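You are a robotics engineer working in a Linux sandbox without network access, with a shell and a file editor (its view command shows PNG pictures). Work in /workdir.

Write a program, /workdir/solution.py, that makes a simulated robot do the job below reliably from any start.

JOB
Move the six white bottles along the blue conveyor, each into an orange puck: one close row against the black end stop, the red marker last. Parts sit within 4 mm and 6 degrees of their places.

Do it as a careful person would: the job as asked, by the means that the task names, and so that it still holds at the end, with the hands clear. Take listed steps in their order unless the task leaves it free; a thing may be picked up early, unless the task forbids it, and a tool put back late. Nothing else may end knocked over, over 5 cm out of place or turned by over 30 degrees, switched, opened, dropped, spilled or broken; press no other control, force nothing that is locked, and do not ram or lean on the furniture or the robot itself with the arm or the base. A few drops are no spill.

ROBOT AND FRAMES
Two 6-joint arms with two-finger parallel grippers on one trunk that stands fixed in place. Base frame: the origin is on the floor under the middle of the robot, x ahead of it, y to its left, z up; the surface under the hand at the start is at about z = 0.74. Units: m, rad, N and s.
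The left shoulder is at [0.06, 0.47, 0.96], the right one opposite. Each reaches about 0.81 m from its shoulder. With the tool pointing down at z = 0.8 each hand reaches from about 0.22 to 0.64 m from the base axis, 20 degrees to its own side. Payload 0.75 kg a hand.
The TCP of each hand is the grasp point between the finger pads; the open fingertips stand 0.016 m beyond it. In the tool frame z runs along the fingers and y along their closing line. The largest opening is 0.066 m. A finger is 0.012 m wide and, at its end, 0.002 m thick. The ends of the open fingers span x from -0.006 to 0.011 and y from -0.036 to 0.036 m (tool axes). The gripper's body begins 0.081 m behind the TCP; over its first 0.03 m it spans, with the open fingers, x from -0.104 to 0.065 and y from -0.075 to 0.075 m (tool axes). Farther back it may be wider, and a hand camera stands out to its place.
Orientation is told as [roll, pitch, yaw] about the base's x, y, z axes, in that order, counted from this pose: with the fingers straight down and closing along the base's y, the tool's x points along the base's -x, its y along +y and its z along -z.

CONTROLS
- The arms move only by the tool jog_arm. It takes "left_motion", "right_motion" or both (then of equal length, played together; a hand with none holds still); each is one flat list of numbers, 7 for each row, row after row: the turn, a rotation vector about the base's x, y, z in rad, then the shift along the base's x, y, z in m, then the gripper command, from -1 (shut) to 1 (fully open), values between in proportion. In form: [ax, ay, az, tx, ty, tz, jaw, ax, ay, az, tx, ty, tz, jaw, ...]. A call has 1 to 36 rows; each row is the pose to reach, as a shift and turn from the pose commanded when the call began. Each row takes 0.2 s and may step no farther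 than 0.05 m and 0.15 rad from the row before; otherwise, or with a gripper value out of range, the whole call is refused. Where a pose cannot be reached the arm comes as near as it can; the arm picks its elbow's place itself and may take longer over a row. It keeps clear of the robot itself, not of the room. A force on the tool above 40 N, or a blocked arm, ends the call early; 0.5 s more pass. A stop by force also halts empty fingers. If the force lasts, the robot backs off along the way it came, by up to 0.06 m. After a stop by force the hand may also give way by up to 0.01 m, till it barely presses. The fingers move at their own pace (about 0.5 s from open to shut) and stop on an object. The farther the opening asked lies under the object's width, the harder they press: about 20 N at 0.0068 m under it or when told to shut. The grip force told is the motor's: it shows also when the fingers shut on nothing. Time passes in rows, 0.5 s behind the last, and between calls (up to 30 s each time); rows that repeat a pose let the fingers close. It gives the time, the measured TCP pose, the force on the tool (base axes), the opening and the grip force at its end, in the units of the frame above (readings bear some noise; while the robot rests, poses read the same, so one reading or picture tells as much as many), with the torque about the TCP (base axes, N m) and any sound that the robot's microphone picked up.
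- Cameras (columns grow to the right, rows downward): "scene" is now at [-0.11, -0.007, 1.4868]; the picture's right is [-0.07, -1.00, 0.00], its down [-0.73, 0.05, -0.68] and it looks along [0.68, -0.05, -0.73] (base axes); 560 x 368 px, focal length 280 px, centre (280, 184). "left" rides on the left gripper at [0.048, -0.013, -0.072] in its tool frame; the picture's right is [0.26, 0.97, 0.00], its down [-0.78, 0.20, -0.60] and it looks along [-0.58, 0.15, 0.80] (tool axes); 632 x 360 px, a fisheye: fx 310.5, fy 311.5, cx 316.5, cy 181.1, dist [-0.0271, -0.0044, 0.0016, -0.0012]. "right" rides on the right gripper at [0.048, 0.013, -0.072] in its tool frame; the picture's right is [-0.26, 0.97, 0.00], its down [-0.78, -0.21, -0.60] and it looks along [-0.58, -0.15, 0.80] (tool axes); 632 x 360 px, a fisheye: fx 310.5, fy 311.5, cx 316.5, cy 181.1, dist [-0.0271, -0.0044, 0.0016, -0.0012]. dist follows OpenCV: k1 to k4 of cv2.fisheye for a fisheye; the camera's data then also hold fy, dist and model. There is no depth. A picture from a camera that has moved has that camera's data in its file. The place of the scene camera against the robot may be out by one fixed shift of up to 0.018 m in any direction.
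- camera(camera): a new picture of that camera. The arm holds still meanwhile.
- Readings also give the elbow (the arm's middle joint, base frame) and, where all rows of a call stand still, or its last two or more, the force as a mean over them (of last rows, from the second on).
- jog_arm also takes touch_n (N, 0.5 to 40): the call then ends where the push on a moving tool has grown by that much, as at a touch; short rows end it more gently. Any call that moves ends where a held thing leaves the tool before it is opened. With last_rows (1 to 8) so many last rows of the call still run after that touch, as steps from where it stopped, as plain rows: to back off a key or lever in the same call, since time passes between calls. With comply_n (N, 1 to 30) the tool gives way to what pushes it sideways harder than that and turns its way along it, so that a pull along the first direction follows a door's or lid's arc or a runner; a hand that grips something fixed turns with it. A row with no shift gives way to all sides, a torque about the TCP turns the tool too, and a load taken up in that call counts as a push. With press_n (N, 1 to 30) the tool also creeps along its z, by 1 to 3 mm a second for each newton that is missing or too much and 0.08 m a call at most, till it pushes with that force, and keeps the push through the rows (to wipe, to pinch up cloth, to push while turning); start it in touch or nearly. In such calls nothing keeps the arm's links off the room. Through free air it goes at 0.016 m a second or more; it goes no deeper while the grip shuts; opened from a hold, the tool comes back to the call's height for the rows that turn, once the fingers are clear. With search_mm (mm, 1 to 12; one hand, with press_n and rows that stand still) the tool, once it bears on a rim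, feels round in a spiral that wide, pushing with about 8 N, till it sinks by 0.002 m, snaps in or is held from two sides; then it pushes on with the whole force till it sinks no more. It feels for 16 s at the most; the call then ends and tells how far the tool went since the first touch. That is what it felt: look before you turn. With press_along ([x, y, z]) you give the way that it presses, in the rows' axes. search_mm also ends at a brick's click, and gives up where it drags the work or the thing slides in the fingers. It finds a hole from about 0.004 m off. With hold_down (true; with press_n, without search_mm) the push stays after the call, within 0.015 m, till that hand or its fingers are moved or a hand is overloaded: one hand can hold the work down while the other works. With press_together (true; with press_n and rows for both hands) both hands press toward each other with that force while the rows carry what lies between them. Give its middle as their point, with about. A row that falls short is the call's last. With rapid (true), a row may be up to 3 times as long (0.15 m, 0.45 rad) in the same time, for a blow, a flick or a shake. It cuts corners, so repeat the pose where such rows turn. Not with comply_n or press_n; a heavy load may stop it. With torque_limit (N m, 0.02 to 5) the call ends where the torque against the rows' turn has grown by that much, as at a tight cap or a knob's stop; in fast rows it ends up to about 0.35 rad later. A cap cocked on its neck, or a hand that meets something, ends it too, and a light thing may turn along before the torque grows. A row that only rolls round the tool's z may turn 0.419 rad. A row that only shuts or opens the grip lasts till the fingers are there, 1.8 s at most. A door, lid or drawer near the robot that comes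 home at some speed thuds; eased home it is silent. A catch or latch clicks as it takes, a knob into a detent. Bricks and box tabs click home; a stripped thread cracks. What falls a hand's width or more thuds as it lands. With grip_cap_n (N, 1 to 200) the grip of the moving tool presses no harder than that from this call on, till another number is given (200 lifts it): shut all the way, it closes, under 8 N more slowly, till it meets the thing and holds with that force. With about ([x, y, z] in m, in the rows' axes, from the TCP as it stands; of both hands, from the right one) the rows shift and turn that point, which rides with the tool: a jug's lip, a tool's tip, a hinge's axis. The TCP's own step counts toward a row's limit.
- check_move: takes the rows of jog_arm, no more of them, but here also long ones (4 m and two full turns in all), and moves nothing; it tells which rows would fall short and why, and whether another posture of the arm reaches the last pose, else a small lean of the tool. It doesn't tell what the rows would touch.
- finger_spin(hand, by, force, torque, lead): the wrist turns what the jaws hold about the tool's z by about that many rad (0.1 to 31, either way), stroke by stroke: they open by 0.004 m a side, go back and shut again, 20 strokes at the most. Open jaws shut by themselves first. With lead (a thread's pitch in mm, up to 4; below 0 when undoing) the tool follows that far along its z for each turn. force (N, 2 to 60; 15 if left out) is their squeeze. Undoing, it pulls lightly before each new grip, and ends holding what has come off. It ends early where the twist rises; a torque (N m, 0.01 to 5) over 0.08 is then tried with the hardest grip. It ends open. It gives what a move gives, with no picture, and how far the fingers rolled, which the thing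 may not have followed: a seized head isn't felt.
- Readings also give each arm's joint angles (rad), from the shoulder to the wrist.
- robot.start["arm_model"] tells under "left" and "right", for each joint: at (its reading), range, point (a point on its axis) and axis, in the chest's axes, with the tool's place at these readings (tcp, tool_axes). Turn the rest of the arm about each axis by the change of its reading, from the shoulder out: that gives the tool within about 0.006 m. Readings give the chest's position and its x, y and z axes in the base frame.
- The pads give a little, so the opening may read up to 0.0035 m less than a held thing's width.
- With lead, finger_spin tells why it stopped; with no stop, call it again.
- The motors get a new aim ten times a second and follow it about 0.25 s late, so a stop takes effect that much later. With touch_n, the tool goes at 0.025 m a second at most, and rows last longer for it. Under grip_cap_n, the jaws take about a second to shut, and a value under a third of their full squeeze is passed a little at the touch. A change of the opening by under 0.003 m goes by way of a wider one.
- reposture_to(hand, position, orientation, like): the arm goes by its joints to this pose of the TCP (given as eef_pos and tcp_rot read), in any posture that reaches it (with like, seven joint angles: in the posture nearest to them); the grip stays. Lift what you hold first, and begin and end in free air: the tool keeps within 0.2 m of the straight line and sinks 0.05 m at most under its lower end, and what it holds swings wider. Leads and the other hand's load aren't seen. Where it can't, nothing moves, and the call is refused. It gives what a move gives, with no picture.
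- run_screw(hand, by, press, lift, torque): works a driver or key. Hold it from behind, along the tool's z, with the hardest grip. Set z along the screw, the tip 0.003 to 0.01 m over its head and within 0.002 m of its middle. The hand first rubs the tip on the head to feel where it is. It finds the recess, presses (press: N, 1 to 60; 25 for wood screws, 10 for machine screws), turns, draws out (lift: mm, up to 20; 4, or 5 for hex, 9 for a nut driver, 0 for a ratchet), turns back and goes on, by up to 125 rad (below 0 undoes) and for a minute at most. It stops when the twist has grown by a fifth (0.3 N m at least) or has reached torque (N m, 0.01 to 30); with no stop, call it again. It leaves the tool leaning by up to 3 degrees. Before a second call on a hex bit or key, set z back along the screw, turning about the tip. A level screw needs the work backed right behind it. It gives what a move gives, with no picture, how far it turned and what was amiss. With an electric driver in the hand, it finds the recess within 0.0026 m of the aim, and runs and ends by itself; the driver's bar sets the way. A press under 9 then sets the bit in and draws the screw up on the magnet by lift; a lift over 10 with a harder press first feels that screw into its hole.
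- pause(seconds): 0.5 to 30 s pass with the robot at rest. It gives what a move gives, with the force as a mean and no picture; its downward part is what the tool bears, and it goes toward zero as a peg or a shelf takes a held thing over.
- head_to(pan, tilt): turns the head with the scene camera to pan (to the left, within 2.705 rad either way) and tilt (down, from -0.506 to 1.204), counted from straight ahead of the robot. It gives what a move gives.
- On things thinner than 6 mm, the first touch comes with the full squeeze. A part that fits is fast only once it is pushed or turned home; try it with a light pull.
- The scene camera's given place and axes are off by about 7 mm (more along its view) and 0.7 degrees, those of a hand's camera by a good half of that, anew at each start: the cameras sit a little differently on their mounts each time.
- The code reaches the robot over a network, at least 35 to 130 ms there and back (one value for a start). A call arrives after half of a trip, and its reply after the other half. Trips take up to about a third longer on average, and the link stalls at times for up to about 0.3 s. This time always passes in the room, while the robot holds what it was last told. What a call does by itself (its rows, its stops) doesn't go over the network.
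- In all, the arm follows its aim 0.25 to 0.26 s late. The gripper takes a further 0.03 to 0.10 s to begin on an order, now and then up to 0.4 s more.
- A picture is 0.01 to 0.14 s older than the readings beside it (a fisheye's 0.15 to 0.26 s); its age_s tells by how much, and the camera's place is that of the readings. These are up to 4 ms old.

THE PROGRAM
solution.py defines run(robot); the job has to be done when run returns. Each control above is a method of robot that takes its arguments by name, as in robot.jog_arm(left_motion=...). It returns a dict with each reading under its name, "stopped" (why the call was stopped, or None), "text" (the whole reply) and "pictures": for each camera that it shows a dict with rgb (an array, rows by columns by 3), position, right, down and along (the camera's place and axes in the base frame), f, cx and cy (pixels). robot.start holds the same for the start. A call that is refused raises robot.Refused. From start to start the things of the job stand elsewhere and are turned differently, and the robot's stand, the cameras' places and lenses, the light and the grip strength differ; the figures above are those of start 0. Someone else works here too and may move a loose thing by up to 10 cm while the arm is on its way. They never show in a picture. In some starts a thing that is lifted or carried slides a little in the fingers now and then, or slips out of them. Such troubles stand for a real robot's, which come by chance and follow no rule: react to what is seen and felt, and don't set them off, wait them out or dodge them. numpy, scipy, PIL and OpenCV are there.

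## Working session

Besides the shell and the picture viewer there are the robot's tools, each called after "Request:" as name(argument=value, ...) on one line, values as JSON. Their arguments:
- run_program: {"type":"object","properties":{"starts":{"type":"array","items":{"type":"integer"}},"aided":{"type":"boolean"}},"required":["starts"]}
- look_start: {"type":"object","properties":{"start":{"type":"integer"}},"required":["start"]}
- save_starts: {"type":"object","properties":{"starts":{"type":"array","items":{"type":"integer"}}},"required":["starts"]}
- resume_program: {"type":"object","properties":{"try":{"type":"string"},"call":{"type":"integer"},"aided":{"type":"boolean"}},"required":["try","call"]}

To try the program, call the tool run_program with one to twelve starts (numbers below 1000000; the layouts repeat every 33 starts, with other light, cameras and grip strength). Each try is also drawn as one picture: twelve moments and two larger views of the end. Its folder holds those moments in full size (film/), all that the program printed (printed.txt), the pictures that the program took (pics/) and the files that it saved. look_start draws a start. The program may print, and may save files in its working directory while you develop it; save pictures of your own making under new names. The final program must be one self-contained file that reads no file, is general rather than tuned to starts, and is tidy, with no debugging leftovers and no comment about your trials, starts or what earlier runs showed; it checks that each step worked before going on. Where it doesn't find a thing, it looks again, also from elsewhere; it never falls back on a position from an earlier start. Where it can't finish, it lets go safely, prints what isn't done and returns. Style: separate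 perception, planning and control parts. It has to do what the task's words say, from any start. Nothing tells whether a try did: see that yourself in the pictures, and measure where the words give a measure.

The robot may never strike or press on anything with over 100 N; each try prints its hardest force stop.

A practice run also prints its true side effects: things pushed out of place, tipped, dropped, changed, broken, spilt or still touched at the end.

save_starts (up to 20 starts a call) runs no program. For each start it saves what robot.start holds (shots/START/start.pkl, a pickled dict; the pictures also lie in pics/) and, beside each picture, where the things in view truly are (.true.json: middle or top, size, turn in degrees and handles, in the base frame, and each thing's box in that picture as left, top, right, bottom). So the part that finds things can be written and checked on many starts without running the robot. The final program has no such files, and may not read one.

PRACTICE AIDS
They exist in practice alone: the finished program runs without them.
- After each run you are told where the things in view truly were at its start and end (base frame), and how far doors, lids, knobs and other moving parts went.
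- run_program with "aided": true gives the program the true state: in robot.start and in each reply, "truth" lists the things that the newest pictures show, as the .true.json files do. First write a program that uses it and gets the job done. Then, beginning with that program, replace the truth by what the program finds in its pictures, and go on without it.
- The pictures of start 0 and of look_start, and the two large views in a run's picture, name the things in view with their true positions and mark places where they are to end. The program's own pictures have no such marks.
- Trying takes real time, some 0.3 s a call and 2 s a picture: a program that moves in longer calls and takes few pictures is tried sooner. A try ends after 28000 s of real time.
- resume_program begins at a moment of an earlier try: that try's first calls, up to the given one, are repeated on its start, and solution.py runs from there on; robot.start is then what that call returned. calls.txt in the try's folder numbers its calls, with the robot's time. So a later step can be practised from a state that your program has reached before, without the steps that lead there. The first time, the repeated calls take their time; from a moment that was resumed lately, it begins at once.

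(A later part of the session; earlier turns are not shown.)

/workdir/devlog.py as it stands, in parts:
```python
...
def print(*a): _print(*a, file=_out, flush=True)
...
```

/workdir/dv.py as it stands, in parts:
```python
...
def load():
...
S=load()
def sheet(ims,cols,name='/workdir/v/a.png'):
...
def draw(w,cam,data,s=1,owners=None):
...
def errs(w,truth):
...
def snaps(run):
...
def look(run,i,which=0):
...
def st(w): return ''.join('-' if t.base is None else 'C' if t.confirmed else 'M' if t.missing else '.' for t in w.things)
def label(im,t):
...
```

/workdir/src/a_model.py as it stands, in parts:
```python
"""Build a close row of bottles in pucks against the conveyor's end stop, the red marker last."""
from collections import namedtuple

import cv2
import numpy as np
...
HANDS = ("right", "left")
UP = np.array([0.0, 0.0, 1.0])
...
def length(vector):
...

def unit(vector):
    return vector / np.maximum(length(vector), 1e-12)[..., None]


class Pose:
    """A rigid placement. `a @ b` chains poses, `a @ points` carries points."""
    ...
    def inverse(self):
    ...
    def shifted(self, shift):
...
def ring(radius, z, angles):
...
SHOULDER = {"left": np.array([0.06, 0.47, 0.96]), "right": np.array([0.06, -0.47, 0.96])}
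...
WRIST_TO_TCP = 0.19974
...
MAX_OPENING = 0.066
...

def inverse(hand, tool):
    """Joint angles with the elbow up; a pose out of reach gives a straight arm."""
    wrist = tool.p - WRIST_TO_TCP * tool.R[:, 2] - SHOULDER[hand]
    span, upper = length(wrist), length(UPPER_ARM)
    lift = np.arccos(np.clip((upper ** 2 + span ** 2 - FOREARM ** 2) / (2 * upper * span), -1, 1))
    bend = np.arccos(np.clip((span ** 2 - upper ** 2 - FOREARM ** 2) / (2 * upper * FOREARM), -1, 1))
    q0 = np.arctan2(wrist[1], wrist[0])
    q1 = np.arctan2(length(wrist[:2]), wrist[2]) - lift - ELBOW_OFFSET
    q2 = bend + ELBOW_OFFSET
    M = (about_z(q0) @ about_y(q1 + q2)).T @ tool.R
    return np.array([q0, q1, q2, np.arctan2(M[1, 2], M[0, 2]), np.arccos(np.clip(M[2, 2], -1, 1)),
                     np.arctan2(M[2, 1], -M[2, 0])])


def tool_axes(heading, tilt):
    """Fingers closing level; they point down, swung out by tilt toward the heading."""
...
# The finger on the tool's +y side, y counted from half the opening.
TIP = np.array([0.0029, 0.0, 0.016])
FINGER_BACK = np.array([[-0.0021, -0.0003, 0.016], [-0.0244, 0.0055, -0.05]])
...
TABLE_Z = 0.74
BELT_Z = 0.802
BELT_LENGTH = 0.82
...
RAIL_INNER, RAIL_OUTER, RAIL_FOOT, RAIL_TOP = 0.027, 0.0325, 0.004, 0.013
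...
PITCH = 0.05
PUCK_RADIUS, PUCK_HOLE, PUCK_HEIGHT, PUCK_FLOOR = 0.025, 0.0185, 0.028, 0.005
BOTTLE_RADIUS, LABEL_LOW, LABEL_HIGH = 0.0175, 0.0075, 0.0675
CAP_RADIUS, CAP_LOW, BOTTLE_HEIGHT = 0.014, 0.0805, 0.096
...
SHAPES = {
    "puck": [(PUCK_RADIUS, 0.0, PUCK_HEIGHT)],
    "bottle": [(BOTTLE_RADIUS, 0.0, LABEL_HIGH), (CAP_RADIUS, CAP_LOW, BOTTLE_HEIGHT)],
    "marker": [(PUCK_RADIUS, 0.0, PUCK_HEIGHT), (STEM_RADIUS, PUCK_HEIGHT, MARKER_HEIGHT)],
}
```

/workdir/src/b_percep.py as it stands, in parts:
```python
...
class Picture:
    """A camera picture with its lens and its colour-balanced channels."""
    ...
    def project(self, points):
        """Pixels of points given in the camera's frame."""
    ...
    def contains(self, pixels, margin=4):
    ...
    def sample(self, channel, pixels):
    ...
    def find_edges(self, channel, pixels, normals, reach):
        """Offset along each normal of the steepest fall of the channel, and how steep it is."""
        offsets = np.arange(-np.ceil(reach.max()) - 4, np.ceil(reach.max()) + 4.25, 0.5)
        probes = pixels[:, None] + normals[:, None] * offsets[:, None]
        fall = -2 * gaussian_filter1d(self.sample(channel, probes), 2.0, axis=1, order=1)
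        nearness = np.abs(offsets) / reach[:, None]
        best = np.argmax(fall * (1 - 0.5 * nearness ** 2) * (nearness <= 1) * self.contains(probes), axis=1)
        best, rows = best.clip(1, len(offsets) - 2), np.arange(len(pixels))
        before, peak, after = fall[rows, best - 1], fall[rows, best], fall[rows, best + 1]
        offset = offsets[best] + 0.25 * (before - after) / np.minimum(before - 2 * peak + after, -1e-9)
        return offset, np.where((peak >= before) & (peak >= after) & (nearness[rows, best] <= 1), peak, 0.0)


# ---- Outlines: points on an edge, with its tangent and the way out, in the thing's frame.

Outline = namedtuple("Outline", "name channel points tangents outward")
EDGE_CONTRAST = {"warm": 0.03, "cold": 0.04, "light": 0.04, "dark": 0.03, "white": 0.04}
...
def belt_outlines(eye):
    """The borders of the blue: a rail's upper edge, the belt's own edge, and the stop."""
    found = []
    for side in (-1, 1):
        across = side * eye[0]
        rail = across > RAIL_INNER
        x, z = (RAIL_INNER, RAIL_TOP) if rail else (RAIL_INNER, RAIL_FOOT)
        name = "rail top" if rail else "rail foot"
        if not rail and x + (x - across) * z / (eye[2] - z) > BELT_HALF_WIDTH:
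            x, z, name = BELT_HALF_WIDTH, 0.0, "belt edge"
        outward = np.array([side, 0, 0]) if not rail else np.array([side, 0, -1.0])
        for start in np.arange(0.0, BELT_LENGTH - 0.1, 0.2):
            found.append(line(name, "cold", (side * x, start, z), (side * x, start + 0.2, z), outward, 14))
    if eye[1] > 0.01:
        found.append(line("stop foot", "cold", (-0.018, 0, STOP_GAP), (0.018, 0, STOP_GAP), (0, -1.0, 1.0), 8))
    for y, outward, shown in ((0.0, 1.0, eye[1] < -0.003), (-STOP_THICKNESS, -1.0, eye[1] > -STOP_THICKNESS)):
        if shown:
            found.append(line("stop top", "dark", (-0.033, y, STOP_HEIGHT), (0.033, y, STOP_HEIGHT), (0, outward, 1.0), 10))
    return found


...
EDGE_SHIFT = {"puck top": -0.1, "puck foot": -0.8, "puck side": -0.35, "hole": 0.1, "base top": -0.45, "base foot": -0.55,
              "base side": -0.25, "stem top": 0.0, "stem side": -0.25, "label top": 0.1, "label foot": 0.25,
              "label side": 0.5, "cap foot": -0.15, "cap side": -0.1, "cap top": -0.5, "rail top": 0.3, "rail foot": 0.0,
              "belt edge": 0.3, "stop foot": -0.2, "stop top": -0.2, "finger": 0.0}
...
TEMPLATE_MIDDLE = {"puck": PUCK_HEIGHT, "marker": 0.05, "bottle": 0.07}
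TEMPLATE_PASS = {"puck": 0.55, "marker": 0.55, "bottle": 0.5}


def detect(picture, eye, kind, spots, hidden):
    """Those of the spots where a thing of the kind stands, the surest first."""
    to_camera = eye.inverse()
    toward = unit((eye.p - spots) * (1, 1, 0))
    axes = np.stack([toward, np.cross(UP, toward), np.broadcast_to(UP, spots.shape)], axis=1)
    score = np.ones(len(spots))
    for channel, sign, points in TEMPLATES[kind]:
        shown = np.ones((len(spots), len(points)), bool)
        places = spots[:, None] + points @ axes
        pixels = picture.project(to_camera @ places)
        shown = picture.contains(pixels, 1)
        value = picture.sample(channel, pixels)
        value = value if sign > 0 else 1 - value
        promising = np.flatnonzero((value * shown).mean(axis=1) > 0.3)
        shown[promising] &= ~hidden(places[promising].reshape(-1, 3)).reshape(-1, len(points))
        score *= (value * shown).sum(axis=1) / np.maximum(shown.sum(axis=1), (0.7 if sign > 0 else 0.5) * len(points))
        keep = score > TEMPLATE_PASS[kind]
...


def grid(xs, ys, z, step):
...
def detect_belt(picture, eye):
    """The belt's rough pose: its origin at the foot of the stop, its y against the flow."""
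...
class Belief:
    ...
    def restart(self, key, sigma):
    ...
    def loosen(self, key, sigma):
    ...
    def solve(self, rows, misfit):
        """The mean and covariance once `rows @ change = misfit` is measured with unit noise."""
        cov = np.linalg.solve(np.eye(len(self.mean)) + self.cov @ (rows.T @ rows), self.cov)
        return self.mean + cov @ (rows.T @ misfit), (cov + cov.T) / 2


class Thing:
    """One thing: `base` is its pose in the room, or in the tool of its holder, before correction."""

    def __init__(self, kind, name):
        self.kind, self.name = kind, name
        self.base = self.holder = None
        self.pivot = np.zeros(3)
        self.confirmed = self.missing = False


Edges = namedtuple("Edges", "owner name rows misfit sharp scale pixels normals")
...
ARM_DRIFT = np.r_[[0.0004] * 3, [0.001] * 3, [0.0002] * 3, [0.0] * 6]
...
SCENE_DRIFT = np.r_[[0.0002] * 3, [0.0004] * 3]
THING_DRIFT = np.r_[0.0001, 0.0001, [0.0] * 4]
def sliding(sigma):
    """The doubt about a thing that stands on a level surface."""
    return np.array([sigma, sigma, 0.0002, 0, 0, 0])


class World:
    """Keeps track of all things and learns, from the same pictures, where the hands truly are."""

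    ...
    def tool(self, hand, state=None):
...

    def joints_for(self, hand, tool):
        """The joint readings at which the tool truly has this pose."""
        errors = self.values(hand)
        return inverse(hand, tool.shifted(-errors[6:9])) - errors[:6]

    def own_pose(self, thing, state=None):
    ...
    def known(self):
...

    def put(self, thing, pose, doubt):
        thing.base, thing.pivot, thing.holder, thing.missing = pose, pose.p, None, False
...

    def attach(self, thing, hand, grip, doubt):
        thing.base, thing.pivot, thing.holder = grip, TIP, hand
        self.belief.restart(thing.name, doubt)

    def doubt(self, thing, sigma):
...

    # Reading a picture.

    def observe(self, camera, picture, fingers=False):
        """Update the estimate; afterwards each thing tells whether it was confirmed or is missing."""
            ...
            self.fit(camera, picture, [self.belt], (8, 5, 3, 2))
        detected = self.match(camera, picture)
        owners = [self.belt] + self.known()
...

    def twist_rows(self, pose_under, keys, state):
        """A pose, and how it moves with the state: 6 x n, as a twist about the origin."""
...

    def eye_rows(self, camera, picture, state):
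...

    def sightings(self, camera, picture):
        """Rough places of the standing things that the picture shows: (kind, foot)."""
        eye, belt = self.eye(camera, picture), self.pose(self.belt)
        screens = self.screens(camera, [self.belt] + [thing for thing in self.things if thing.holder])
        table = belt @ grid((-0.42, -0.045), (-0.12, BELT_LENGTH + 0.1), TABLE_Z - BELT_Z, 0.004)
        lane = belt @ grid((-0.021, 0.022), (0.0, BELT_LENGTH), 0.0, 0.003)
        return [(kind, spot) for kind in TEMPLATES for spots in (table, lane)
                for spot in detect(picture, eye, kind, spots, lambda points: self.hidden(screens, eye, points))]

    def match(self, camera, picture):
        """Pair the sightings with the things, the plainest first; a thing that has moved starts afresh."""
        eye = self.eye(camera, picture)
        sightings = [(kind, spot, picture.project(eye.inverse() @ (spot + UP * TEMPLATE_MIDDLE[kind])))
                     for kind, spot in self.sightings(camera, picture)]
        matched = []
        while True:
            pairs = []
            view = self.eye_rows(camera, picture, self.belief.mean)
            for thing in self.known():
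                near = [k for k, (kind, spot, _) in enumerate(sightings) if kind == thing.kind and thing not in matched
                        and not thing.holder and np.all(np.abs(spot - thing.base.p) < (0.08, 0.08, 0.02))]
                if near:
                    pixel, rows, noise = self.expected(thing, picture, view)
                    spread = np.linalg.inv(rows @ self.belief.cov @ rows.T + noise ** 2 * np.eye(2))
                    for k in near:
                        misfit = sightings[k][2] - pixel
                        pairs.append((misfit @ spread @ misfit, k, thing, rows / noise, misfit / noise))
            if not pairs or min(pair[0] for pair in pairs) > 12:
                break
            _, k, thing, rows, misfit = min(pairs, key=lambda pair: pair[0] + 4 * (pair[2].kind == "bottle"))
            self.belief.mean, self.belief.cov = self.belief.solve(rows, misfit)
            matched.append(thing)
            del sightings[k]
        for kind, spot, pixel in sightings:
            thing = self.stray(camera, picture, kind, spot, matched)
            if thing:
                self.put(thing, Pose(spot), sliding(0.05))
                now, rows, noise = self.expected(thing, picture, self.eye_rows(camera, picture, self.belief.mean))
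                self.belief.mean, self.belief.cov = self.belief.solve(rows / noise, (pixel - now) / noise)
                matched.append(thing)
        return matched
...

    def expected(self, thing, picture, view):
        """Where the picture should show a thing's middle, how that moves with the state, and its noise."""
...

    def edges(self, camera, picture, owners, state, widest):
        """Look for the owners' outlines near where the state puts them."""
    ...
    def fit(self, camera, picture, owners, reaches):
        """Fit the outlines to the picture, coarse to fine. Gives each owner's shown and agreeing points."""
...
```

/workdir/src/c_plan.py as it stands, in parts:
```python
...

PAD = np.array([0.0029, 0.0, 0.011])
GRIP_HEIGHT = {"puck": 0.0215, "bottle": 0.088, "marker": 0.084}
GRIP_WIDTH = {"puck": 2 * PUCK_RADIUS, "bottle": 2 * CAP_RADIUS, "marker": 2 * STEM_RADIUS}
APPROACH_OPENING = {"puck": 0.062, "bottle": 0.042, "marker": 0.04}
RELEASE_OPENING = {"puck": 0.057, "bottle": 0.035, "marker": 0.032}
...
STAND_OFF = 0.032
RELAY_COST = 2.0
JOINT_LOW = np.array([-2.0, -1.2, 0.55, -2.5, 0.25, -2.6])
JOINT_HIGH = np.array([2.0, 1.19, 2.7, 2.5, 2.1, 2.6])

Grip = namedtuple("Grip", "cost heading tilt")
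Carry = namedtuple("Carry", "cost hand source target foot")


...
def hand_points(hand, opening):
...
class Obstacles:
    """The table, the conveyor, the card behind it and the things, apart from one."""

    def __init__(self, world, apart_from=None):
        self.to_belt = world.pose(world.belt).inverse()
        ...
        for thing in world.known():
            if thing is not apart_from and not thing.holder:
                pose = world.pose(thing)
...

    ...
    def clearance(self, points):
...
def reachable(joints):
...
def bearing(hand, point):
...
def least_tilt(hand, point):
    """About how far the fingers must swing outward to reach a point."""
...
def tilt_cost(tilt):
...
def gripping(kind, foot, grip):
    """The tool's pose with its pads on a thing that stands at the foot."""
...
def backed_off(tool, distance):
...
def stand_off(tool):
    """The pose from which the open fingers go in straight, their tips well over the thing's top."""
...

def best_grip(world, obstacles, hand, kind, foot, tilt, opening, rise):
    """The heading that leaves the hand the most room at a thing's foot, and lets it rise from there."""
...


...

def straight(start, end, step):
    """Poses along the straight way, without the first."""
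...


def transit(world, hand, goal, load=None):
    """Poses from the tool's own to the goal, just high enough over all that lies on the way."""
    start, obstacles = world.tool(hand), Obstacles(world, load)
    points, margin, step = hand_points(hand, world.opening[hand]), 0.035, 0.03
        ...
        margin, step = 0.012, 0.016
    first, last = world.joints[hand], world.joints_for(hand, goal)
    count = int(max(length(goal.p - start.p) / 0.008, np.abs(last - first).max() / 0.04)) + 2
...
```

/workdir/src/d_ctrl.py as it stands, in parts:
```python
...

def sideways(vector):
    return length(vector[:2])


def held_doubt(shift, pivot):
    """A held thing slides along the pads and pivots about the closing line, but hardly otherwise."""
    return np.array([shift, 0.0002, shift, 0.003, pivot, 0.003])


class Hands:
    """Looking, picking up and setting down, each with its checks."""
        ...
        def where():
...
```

```bash
cd /workdir; cp -r src src_008; python3 - <<'E'
import re
p='src/b_percep.py'; s=open(p).read()
def rep(a,b):
    global s
    assert s.count(a)==1,(s.count(a),a); s=s.replace(a,b)
def between(a,b,new):
    global s
    i=s.index(a); j=s.index(b,i); s=s[:i]+new+s[j:]
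between("        best = np.argmax(fall * (1 - 0.5","\n\n# ---- Outlines",'''        peaks = (fall >= np.roll(fall, 1, axis=1)) & (fall >= np.roll(fall, -1, axis=1)) & (nearness <= 1) & self.contains(probes)
        best = np.argmax(fall * (1 - 0.5 * nearness ** 2) * peaks, axis=1).clip(1, len(offsets) - 2)
        rows = np.arange(len(pixels))
        before, peak, after = fall[rows, best - 1], fall[rows, best], fall[rows, best + 1]
        offset = offsets[best] + (0.25 * (before - after) / np.minimum(before - 2 * peak + after, -1e-9)).clip(-0.5, 0.5)
        return offset, peak * peaks[rows, best]
''')
between("def detect(picture","    found = []\n    while len(spots)",'''def template_values(picture, eye, spots, channel, points):
    """A template's points round each spot, the channel's values there, and which lie in the picture."""
    toward = unit((eye.p - spots) * (1, 1, 0))
    places = spots[:, None] + points @ np.stack([toward, np.cross(UP, toward), np.broadcast_to(UP, spots.shape)], axis=1)
    pixels = picture.project(eye.inverse() @ places)
    return places, picture.sample(channel, pixels), picture.contains(pixels, 1)


def absent(picture, eye, kind, spot, hidden):
    """Whether the picture has a clear view of the spot and lacks the colours of such a thing there."""
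    spots, score = np.vstack([spot, spot + ring(0.004, 0.0, np.arange(6.0))]), 1.0
    for channel, sign, points in TEMPLATES[kind]:
        if sign > 0:
            places, value, shown = template_values(picture, eye, spots, channel, points)
            shown &= ~hidden(places.reshape(-1, 3)).reshape(shown.shape)
            if shown.mean() < 0.55:
                return False
            score = score * (value * shown).sum(axis=1) / np.maximum(shown.sum(axis=1), 1)
    return score.max() < TEMPLATE_FAIL[kind]


def detect(picture, eye, kind, spots, hidden):
    """Those of the spots where a thing of the kind stands, the surest first."""
    score = np.ones(len(spots))
    for channel, sign, points in TEMPLATES[kind]:
        places, value, shown = template_values(picture, eye, spots, channel, points)
        value = value if sign > 0 else 1 - value
        promising = np.flatnonzero((value * shown).mean(axis=1) > 0.3)
        shown[promising] &= ~hidden(places[promising].reshape(-1, 3)).reshape(-1, len(points))
        score *= (value * shown).sum(axis=1) / np.maximum(shown.sum(axis=1), (0.7 if sign > 0 else 0.5) * len(points))
        spots, score = spots[score > TEMPLATE_PASS[kind]], score[score > TEMPLATE_PASS[kind]]
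''')
rep('TEMPLATE_PASS = {"puck": 0.55, "marker": 0.55, "bottle": 0.5}\n','TEMPLATE_PASS = {"puck": 0.55, "marker": 0.55, "bottle": 0.5}\nTEMPLATE_FAIL = {"puck": 0.6, "marker": 0.5, "bottle": 0.15}\n')
rep("return np.array([sigma, sigma, 0.0002, 0, 0, 0])","return np.array([sigma, sigma, 0, 0, 0, 0])")
between("    def observe(self","    def twist_rows",'''    def prepare(self, camera, picture):
        self.belief.restart("bias", np.ones(len(EDGE_SHIFT)))
        self.belief.loosen(camera, SCENE_DRIFT if camera == "scene" else ARM_DRIFT)
        if camera != "scene":
            self.joints[camera] = inverse(camera, picture.given_pose @ self.mounts[camera].inverse())

    def observe_fingers(self, hand, picture):
        """Learn from the open fingers how the camera sits on the hand."""
        self.prepare(hand, picture)
        self.fit(hand, picture, [hand], (36, 24, 12, 6, 3, 3))

    def observe(self, camera, picture):
        """Update the estimate; afterwards each thing tells whether it was confirmed or is missing."""
        self.prepare(camera, picture)
        if self.belt.base is None:
            pose = detect_belt(picture, self.eye(camera, picture))
            if pose is None:
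                return
            self.put(self.belt, pose, np.array([0.015, 0.015, 0, 0, 0, 0.02]))
            self.fit(camera, picture, [self.belt], (8, 5, 3, 2))
        for thing in self.standing():
            self.doubt(thing, THING_DRIFT)
        unexplained = self.match(camera, picture)
        self.refine(camera, picture, [self.belt], self.known())
        eye = self.eye(camera, picture)
        for thing in self.standing():
            if not thing.confirmed:
                screens = self.screens(camera, [self.belt] + [other for other in self.known() if other is not thing])
                thing.missing = absent(picture, eye, thing.kind, self.pose(thing).p, partial(self.hidden, screens, eye))
        if unexplained:
            self.adopt(camera, picture)

    def refine(self, camera, picture, fixed, things):
        """Fit the outlines of the things, leaving out those that the picture does not confirm."""
        before = self.belief.mean, self.belief.cov
        while True:
            support = self.fit(camera, picture, fixed + things, (16, 8, 4, 2.5, 2.5))
            for thing in things:
                shown, thing.support = support.get(thing, (0, 0))
                thing.confirmed = thing.support >= max(14, 0.5 * shown)
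                thing.missing &= not thing.confirmed
            if all(thing.confirmed or not thing.support for thing in things):
                return
            self.belief.mean, self.belief.cov = before
            things = [thing for thing in things if thing.confirmed]
            if not fixed + things:
                return

''')
between("    def sightings(self","    def expected(self",'''    def sightings(self, camera, picture):
        """Rough places of the standing things that the picture shows: kind, foot and pixel."""
        eye, belt = self.eye(camera, picture), self.pose(self.belt)
        hidden = partial(self.hidden, self.screens(camera, [self.belt] + [thing for thing in self.things if thing.holder]), eye)
        table = belt @ grid((-0.46, -0.045), (-0.16, BELT_LENGTH + 0.14), TABLE_Z - BELT_Z, 0.004)
        lane = belt @ grid((-0.021, 0.022), (0.0, BELT_LENGTH), 0.0, 0.003)
        return [(kind, spot, picture.project(eye.inverse() @ (spot + UP * TEMPLATE_MIDDLE[kind])))
                for kind in TEMPLATES for spots in (table, lane) for spot in detect(picture, eye, kind, spots, hidden)]

    def match(self, camera, picture):
        """Align the estimate with the sightings, the plainest first. Gives those that fit no thing."""
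        sightings, waiting = self.sightings(camera, picture), [thing for thing in self.known() if not thing.holder]
        while True:
            pairs = []
            view = self.eye_rows(camera, picture, self.belief.mean)
            for thing in waiting:
                near = [k for k, (kind, spot, _) in enumerate(sightings)
                        if kind == thing.kind and np.all(np.abs(spot - thing.base.p) < (0.08, 0.08, 0.02))]
                if near:
                    pixel, rows, noise = self.expected(thing, picture, view)
                    spread = np.linalg.inv(rows @ self.belief.cov @ rows.T + noise ** 2 * np.eye(2))
                    for k in near:
                        misfit = sightings[k][2] - pixel
                        pairs.append((misfit @ spread @ misfit, k, thing, rows / noise, misfit / noise))
            if not pairs or min(pair[0] for pair in pairs) > 12:
                return sightings or any(thing.missing for thing in self.things) or True
            _, k, thing, rows, misfit = min(pairs, key=lambda pair: pair[0] + 4 * (pair[2].kind == "bottle"))
            self.belief.mean, self.belief.cov = self.belief.solve(rows, misfit)
            waiting.remove(thing)
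            del sightings[k]

    def adopt(self, camera, picture):
        """Take each sighting that no confirmed thing explains for a new or moved thing, if its outline fits."""
        for kind, spot, pixel in self.sightings(camera, picture):
            if kind == "bottle" and any(sideways(self.pose(puck).p - spot) < 0.015 for puck in self.pucks if puck in self.standing()):
                spot = spot + UP * PUCK_FLOOR
            thing = self.candidate(kind, spot)
            if thing is None:
                continue
            earlier, belief = dict(vars(thing)), (self.belief.mean.copy(), self.belief.cov.copy())
            self.put(thing, Pose(spot), sliding(0.05))
            now, rows, noise = self.expected(thing, picture, self.eye_rows(camera, picture, self.belief.mean))
            self.belief.mean, self.belief.cov = self.belief.solve(rows / noise, (pixel - now) / noise)
            self.refine(camera, picture, [], [thing])
            if not (thing.confirmed and self.has_room(thing, self.pose(thing).p, 0.005)):
                vars(thing).update(earlier)
                self.belief.mean, self.belief.cov = belief

    def candidate(self, kind, spot):
        """The thing that an unexplained sighting would be: one close by, a missing one, a new one, or one out of sight."""
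        def rank(thing):
            if thing.base is None:
                return 2.0
            distance = length(self.pose(thing).p - spot)
            return distance + (0 if distance < 0.03 else 1 if thing.missing else 3 if distance < 0.12 else 9)

        best = min((thing for thing in self.things if thing.kind == kind and not thing.confirmed and not thing.holder),
                   key=rank, default=None)
        return best if best and rank(best) < 9 and self.has_room(best, spot, 0.012) else None

    def has_room(self, thing, foot, slack):
        """Whether a thing could stand at the foot, given the rails and the other things."""
        radius = SHAPES[thing.kind][0][0]
        across, _, height = self.pose(self.belt).inverse() @ foot
        if height > -0.02 and abs(across) > RAIL_INNER - radius + slack:
            return False
        for other in self.standing():
            offset = self.pose(other).p - foot
            nested = {thing.kind, other.kind} == {"puck", "bottle"} and sideways(offset) < 0.002 + slack
            if other is not thing and not nested and abs(offset[2]) < 0.02 and sideways(offset) < radius + SHAPES[other.kind][0][0] - slack:
                return False
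        return True

''')
rep('''            if not pairs or min(pair[0] for pair in pairs) > 12:
                return sightings or any(thing.missing for thing in self.things) or True''','''            if not pairs or min(pair[0] for pair in pairs) > 12:
                return''')
rep('the plainest first. Gives those that fit no thing."""','the plainest first."""')
rep("unexplained = self.match(camera, picture)","self.match(camera, picture)")
rep('''        if unexplained:
            self.adopt(camera, picture)''','''        self.adopt(camera, picture)''')
rep('''    def put(self, thing''','''    def standing(self):
        return [thing for thing in self.known() if not thing.holder and not thing.missing]

    def put(self, thing''')
rep("        self.confirmed = self.missing = False\n","        self.confirmed = self.missing = False\n        self.support = 0\n")
open(p,'w').write(s)
p='src/a_model.py'; s=open(p).read()
rep("from collections import namedtuple\n","from collections import namedtuple\nfrom functools import partial\n")
rep("0.028, 0.005\n","0.028, 0.006\n")
rep('''def unit(vector)''','''def sideways(vector):
    return length(vector[..., :2])


def unit(vector)''')
between("def inverse(hand, tool):","    span, upper",'''def inverse(hand, tool, longest=1.0):
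    """Joint angles with the elbow up. The wrist is drawn in level to keep within the longest span."""
    wrist = tool.p - WRIST_TO_TCP * tool.R[:, 2] - SHOULDER[hand]
    wrist[:2] *= min(1.0, np.sqrt(max(longest ** 2 - wrist[2] ** 2, 0.01)) / sideways(wrist))
''')
open(p,'w').write(s)
E
cat > t9.py <<'E'
from dv import *
import collections
runs=sys.argv[1:]
rat=collections.defaultdict(list)
for run in runs:
    for i,cam,_ in snaps(run):
        w,cam,d,tr=look(run,i)
        for t in w.things: t.support=0; t.missing=False
        old={t:(w.pose(t).p if t.base is not None else None) for t in w.things}; ob={t:t.base for t in w.things}
        pic=S.Picture(d); w.observe(cam,pic)
        sh=collections.Counter(); ag=collections.Counter()
        for e in w.edges(cam,pic,[w.belt]+w.known(),w.belief.mean,2.5): sh[e.owner]+=len(e.sharp); ag[e.owner]+=(e.sharp&(abs(e.misfit)<2)).sum()
        for t,e in errs(w,tr):
            e=np.linalg.norm(e)*1000
            if sh[t]>=28: rat[t.kind,bool(t.holder),cam=='scene'].append(ag[t]/sh[t])
            if t.missing or (t.base is not ob[t] and i>5) or (sh[t]>=34 and not t.confirmed) or (t.confirmed and e>9 and i>14):
                print(run,i,cam,t.name,'M' if t.missing else 'C' if t.confirmed else '.','new' if t.base is not ob[t] else '','held' if t.holder else '',ag[t],sh[t],'err %.0f'%e)
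        if i==5: print(run,st(w))
for k,v in rat.items(): print(k,len(v),(np.percentile(v,[0,2,10,50])*100).round())
E
python3 t9.py 008_start0 008_start1 008_start2 > /tmp/a1.txt 2>&1 & python3 t9.py 008_start5 008_start6 008_start3; wait; cat /tmp/a1.txt
```

```text
008_start5 CCCCCCCCCCCC-
008_start5 16 right puck 2 C new  49 58 err 32
008_start5 17 right puck 2 C new  52 58 err 6
008_start5 265 right bottle 2 .  held 5 51 err 12
008_start5 265 right bottle 2 .  held 5 51 err 12
008_start6 CCCCCCCCCCCCC
008_start3 CCCCCCCCCCCCC
('marker', False, True) 3 [ 96.  97.  97. 100.]
('puck', False, True) 18 [ 98.  98.  98. 100.]
('bottle', False, True) 17 [74. 74. 78. 89.]
('marker', False, False) 5 [95. 95. 95. 97.]
('puck', False, False) 133 [19. 70. 83. 97.]
('bottle', False, False) 67 [54. 57. 68. 84.]
('puck', True, False) 13 [79. 80. 81. 87.]
('bottle', True, False) 9 [10. 10. 10. 76.]
008_start0 CCCCCCCCCCCCC
008_start0 113 right puck 5 C new  46 47 err 4
008_start0 173 right puck 5 .   14 37 err 6
008_start0 174 right puck 5 .   14 37 err 6
008_start0 179 right puck 5 .   16 36 err 6
008_start0 180 right puck 5 .   15 36 err 6
008_start0 185 scene puck 5 M   14 33 err 6
008_start1 CCCCCCCCCCCCC
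008_start2 CCCCCCCCCCCCC
008_start2 140 right puck 1 C new  24 24 err 3
008_start2 216 left puck 6 .   10 34 err 19
008_start2 219 right puck 3 .   5 39 err 25
('marker', False, True) 5 [96. 96. 96. 96.]
('puck', False, True) 30 [ 42.  42.  90. 100.]
('bottle', False, True) 30 [68. 68. 79. 92.]
('bottle', False, False) 97 [18. 66. 69. 86.]
('marker', False, False) 18 [ 84.  84.  92. 100.]
('puck', False, False) 189 [13. 41. 85. 96.]
('puck', True, False) 16 [57. 64. 83. 89.]
('bottle', True, False) 17 [73. 73. 75. 78.]
```

```bash
cd /workdir; python3 tr.py 008_start5 257 265; cat > t8.py <<'E'
from dv import *
ims=[]
for run,i,box in [('008_start5',265,None),('008_start0',185,(250,100,408,190)),('008_start5',5,(110,100,268,190)),('008_start2',197,None)]:
    w,cam,d,tr=look(run,i); w.observe(cam,S.Picture(d)); print(run,i,st(w))
    if box: im=draw(w,cam,d,4)[4*box[1]:4*box[3],4*box[0]:4*box[2]]
    else: im=draw(w,cam,d,1)
    ims.append(label(im.copy(),f'{run} {i}'))
sheet(ims,2)
E
python3 t8.py
```

```text
257 jog_a l 4 [-1.   4.1 47.8] [-1.4 -0.7  0.5] tcp [415.2   7.5 860.4] F [3.3, -5.5, -2.9] o 0.0351 [('w', [418, 6, 788], 0), ('w', [564, -115, 856], 0)] 
258 camera left
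259 jog_a l 17 [-33.6 399.8 108.2] [ 7.5  8.4 34.9] tcp [386.6 402.2 986.8] F [6.9, -1.9, 0.6] o 0.0351 [('r', [451, 257, 788], 0), ('w', [567, 395, 850], 0)] 
260 jog_a r 16 [  31.2  394.4 -114.7] [ 14.5 -21.3  34.1] tcp [411.1 -12.9 869.9] F [-4.8, -8.1, 1.0] o 0.042 [('w', [418, 6, 788], 0), ('w', [564, -115, 856], 0)] 
261 camera right
262 jog_a r 5 [  9.1  12.4 -31.2] [-0.1  0.  -0.1] tcp [420.1  -1.1 838. ] F [-5.7, -8.1, 1.5] o 0.042 [('w', [418, 6, 788], 0), ('w', [564, -115, 856], 0)] 
263 jog_a r 3 [0. 0. 0.] [0. 0. 0.] tcp [420.3  -0.8 838.1] F [-5.9, -8.6, 1.6] o 0.0271 [('w', [418, 6, 788], 0), ('w', [564, -115, 856], 0)] 
264 jog_a r 26 [ 123.7 -194.5   93.3] [ -1.5   1.7 -52.5] tcp [ 563.3 -188.4  996.8] F [7.4, 2.8, 35.5] o 0.0271 [('w', [556, -180, 953], 11), ('w', [567, -164, 855], 1)] 
265 camera right
008_start5 265 ..C...C......
008_start0 185 CCCCCMCCCCCCC
008_start5 5 CCCCCCCCCCCC-
008_start2 197 .CCCCCC..CC.C
```

View /workdir/v/a.png

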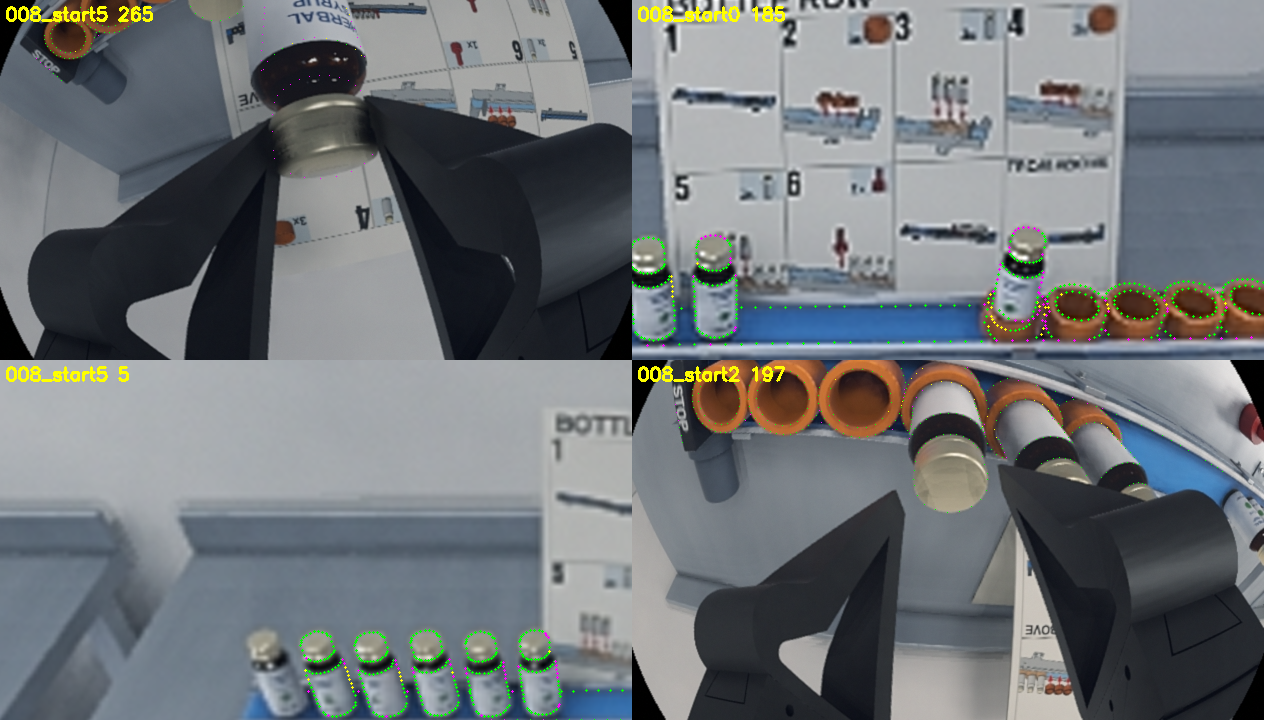

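```bash
cd /workdir; cat > ed.py <<'E'
class Ed:
    def __init__(s,p): s.p='/workdir/'+p; s.s=open(s.p).read()
    def rep(s,a,b):
        assert s.s.count(a)==1,(s.s.count(a),a); s.s=s.s.replace(a,b); return s
    def between(s,a,b,new):
        assert s.s.count(a)==1,(s.s.count(a),a)
        i=s.s.index(a); j=s.s.index(b,i) if b else len(s.s); s.s=s.s[:i]+new+s.s[j:]; return s
    def __enter__(s): return s
    def __exit__(s,t,*a):
        if t is None: open(s.p,'w').write(s.s)
E
python3 - <<'E'
from ed import Ed
with Ed('src/b_percep.py') as e:
    e.rep('''    def joints_for(self, hand, tool):''','''    def joints_for(self, hand, tool, longest=1.0):''')
    e.rep("tool.shifted(-errors[6:9])) - errors[:6]","tool.shifted(-errors[6:9]), longest) - errors[:6]")
    e.rep('''    # Reading a picture.
''','''    def load(self):
        return next((thing for thing in self.things if thing.holder), None)

    def bottle_in(self, puck):
        return next((bottle for bottle in self.standing() if bottle.kind == "bottle"
                     and length(self.pose(bottle).p - self.pose(puck).p - UP * PUCK_FLOOR) < 0.008), None)

    def nest(self, bottle, puck):
        """Take in that the bottle stands in the puck, which may have given way to it."""
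        self.doubt(puck, sliding(0.006))
        rows = np.zeros((2, len(self.belief.mean)))
        for thing, sign in ((bottle, 1), (puck, -1)):
            rows[(0, 1), self.belief.block[thing.name][:2]] = sign
        self.belief.take(rows / 0.0006, (self.pose(puck).p - self.pose(bottle).p)[:2] / 0.0006)

    # Reading a picture.
''')
    e.rep('''        return self.mean + cov @ (rows.T @ misfit), (cov + cov.T) / 2
''','''        return self.mean + cov @ (rows.T @ misfit), (cov + cov.T) / 2

    def take(self, rows, misfit):
        self.mean, self.cov = self.solve(rows, misfit)

    def save(self):
        return self.mean.copy(), self.cov.copy()

    def restore(self, saved):
        self.mean, self.cov = saved[0].copy(), saved[1].copy()
''')
    e.rep("self.belief.mean, self.belief.cov = self.belief.solve(rows, misfit)","self.belief.take(rows, misfit)")
    e.rep("self.belief.mean, self.belief.cov = self.belief.solve(rows / noise, (pixel - now) / noise)","self.belief.take(rows / noise, (pixel - now) / noise)")
    e.rep("before = self.belief.mean, self.belief.cov","before = self.belief.save()")
    e.rep("self.belief.mean, self.belief.cov = before","self.belief.restore(before)")
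    e.rep("dict(vars(thing)), (self.belief.mean.copy(), self.belief.cov.copy())","dict(vars(thing)), self.belief.save()")
    e.rep("self.belief.mean, self.belief.cov = belief","self.belief.restore(belief)")
    e.rep('''        for thing in self.standing():
            if not thing.confirmed:
''','''        for thing in reversed(self.standing()):
            if not thing.confirmed and not (thing.kind == "puck" and self.bottle_in(thing)):
''')
    e.rep('''    def refine(self, camera''','''    def observe_load(self, thing, picture):
        """Measure how a thing sits in the fingers; if it has slid far, try out where it may have got to."""
        hand, grip = thing.holder, self.own_pose(thing)
        self.doubt(thing, held_doubt(0.001, 0.02))
        self.observe(hand, picture)
        if thing.confirmed:
            return
        earlier, belief, trials = dict(vars(thing)), self.belief.save(), []
        for slide in (0.0, 0.005, 0.01):
            for swing in np.radians([0, -10, 10, -20, 20, -32, 32]):
                guess = grip.shifted(-slide * grip.R[:, 2]).turned((0, swing, 0), PAD)
                self.attach(thing, hand, guess, held_doubt(0.003, 0.09))
                self.refine(hand, picture, [], [thing])
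                if thing.confirmed:
                    trials.append((thing.support, dict(vars(thing)), self.belief.save()))
                self.belief.restore(belief)
        _, state, belief = max(trials, key=lambda trial: trial[0], default=(0, earlier, belief))
        vars(thing).update(state)
        self.belief.restore(belief)

    def refine(self, camera''')
    e.rep('''class World:''','''def held_doubt(shift, pivot):
    """A held thing slides along the pads and pivots about the closing line, but hardly otherwise."""
    return np.array([shift, 0.0002, shift, 0.003, pivot, 0.003])


class World:''')
    e.rep("thing.base, thing.pivot, thing.holder = grip, TIP, hand","thing.base, thing.pivot, thing.holder, thing.missing = grip, PAD, hand, False")
with Ed('src/a_model.py') as e:
    e.rep("TIP = np.array([0.0029, 0.0, 0.016])","PAD = np.array([0.0029, 0.0, 0.011])")
with Ed('src/c_plan.py') as e:
    e.rep("PAD = np.array([0.0029, 0.0, 0.011])\n","")
    e.rep('''Carry = namedtuple("Carry", "cost hand source target foot")
''','''Carry = namedtuple("Carry", "cost hand source target site")
# Where a thing is lowered, where it is then slid to and let go, and what it pushes ahead on the way.
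Site = namedtuple("Site", "foot end pushed")


def plain_site(foot):
    return Site(foot, foot, ())
''')
    e.rep('''the card behind it and the things, apart from one."""''','''the card behind it and the things, apart from some."""''')
    e.rep("def __init__(self, world, apart_from=None):","def __init__(self, world, *apart_from):")
    e.rep("if thing is not apart_from and not thing.holder:","if thing not in apart_from and not thing.holder:")
    e.between("def best_grip(","def straight(",'''def best_grip(world, hand, kind, stations, tilt, opening, rise):
    """The heading that leaves the hand the most room at each station, a foot with its obstacles."""
    points, grips = hand_points(hand, opening), []
    wanted = np.tile(np.where(points[:, 2] > 0.0, 0.006, np.where(points[:, 2] > -0.02, 0.009, 0.016)), 3)
    for swing in np.radians(np.arange(-90, 91, 10)):
        grip, costs = Grip(0.0, bearing(hand, stations[0][0]) + swing, tilt), []
        for foot, obstacles in stations:
            tool = gripping(kind, foot, grip)
            if not all(reachable(world.joints_for(hand, pose)) for pose in (tool, tool.shifted(UP * rise), stand_off(tool))):
                break
            gaps = obstacles.distance(np.vstack([pose @ points for pose in (tool, backed_off(tool, 0.015), stand_off(tool))]))
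            if gaps.min() < 0.0005:
                break
            joints = world.joints_for(hand, tool)
            costs.append(3 * max(0.0, (1 - gaps / wanted).max()) ** 2 + 0.12 * swing ** 2
                         + 4 * max(0.0, 0.8 - joints[2]) ** 2 + 3 * max(0.0, 0.5 - joints[4]) ** 2)
        else:
            grips.append(grip._replace(cost=max(costs)))
    return min(grips, default=None)


def plan_carry(world, thing, start, site, hand):
    """The best grips at both ends for one hand to carry a thing upright from start to the site, or None."""
    obstacles, carries, kind = Obstacles(world, thing), [], thing.kind
    stations = [(site.foot, obstacles)]
    if length(site.end - site.foot) > 0.001:
        stations.append((site.end, Obstacles(world, thing, *site.pushed)))
    top = max(start[2], site.foot[2]) + PUCK_HEIGHT + 0.012
    least = max(least_tilt(hand, start), least_tilt(hand, site.foot))
    for tilt in np.radians(np.arange(0, 58, 5)):
        if carries and tilt_cost(tilt) + 0.3 > min(carry.cost for carry in carries):
            break
        if tilt < least - 0.15:
            continue
        target = best_grip(world, hand, kind, stations, tilt, RELEASE_OPENING[kind], top - site.foot[2])
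        source = target and best_grip(world, hand, kind, [(start, obstacles)], tilt, APPROACH_OPENING[kind], top - start[2])
        if source:
            carries.append(Carry(source.cost + target.cost + tilt_cost(tilt), hand, source, target, site))
    return cheapest(carries)


def cheapest(carries):
    return min(filter(None, carries), key=lambda carry: carry.cost, default=None)


def nearer_hand(point):
    return min(HANDS, key=lambda hand: length(point - SHOULDER[hand]))


def table_spots(world, thing, foot, giver, taker):
    """Free spots on the table on the way to the foot that suit both hands, the handiest first."""
    start, belt = world.pose(thing).p, world.pose(world.belt).p
    spots = grid((0.28, belt[0] - 0.085), (-0.4, 0.41), TABLE_Z, 0.015)
    others = np.array([world.pose(other).p for other in world.known() if other is not thing])
    others = others[others[:, 2] < BELT_Z - 0.02]
    room = length(spots[:, None] - others).min(axis=1) if len(others) else np.ones(len(spots))
    cost = 1.5 * (length(spots - start) + length(spots - foot)) + 12 * np.maximum(0.12 - room, 0)
    for hand, end in ((giver, start), (taker, foot)):
        here, there = least_tilt(hand, spots), least_tilt(hand, end)
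        cost += tilt_cost(np.maximum(here, there)) + 0.5 * np.maximum(there - here - 0.3, 0)
    usable = (room > 0.07) & (length(spots - start) > 0.05)
    spots, cost, chosen = spots[usable], cost[usable], []
    for spot in spots[np.argsort(cost)]:
        if len(chosen) < 10 and all(length(spot - other) > 0.05 for other in chosen):
            chosen.append(spot)
    return chosen


def plan_route(world, thing, sites):
    """The first carry of the best way to one of the sites: direct, or by way of the table and the other hand."""
    def arrival(start, hands):
        best = None
        for rank, site in enumerate(sites):
            if best is None or best.cost > LATER_SITE_COST * rank + 0.5:
                carry = cheapest(plan_carry(world, thing, start, site, hand) for hand in hands)
                best = cheapest([best, carry and carry._replace(cost=carry.cost + LATER_SITE_COST * rank)])
        return best

    start = world.pose(thing).p
    direct = arrival(start, HANDS)
    if direct and direct.cost < RELAY_COST:
        return direct
    routes, giver, taker = [], nearer_hand(start), nearer_hand(sites[0].foot)
    for count, spot in enumerate(table_spots(world, thing, sites[0].foot, giver, taker)):
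        if count >= 2 and (routes or direct):
            break
        second = arrival(spot, HANDS)
        first = second and cheapest(plan_carry(world, thing, start, plain_site(spot), hand) for hand in HANDS)
        if first:
            routes.append(first._replace(cost=first.cost + second.cost + RELAY_COST / 2))
    return cheapest(routes + [direct])


def plan_put_away(world, thing, hand):
    """A free spot on the table for the thing in the hand, with the grip to set it there, or None."""
    own, here = world.own_pose(thing), world.pose(thing).p
    tilt = np.arctan2(own.R[0, 2], -own.R[2, 2]) * -1
    for spot in table_spots(world, thing, here * (0.8, 1, 1), hand, hand):
        grip = best_grip(world, hand, thing.kind, [(spot, Obstacles(world, thing))], tilt, RELEASE_OPENING[thing.kind], 0.03)
        if grip:
            return spot, grip
    return None


def plan_view(world, hand, spot, swing, distance):
    """A reachable pose, clear of everything, from which the hand's camera sees the spot, or None."""
    obstacles, points = Obstacles(world), hand_points(hand, MAX_OPENING)
    options = [(tilt, share * swing) for tilt in np.radians(np.arange(0, 51, 10)) for share in (1, 0.75, 0.5, 0.25, 0)]
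    for tilt, turned in sorted(options, key=lambda option: option[0] + 0.6 * abs(option[1] - swing)):
        axes = tool_axes(bearing(hand, spot) + turned, tilt)
        eye = Pose(R=axes) @ world.mounts[hand]
        tool = Pose(spot - distance * unit(eye.R[:, 2] + 0.3 * axes[:, 2]) - eye.p, axes)
        while obstacles.clearance(tool @ points) < 0.05 and tool.p[2] < 1.1:
            tool = tool.shifted(UP * 0.005)
        if reachable(world.joints_for(hand, tool)):
            return tool
    return None


''')
    e.rep("RELAY_COST = 2.0\n","RELAY_COST = 2.0\nLATER_SITE_COST = 0.12\nLONGEST_SPAN = 0.601\n")
    e.rep("start, obstacles = world.tool(hand), Obstacles(world, load)","start, obstacles = world.tool(hand), Obstacles(world)")
    e.rep("world.joints[hand], world.joints_for(hand, goal)","world.joints[hand], world.joints_for(hand, goal, LONGEST_SPAN)")
E
python3 - <<'E'
import sys; sys.path.insert(0,'/workdir')
from dv import *
for t in (0.3,-0.2):
    own=S.Pose(R=S.tool_axes(0.7,t)).inverse()
    print(np.arctan2(own.R[0,2],-own.R[2,2]))
E
```

```text
-0.3
0.2
```

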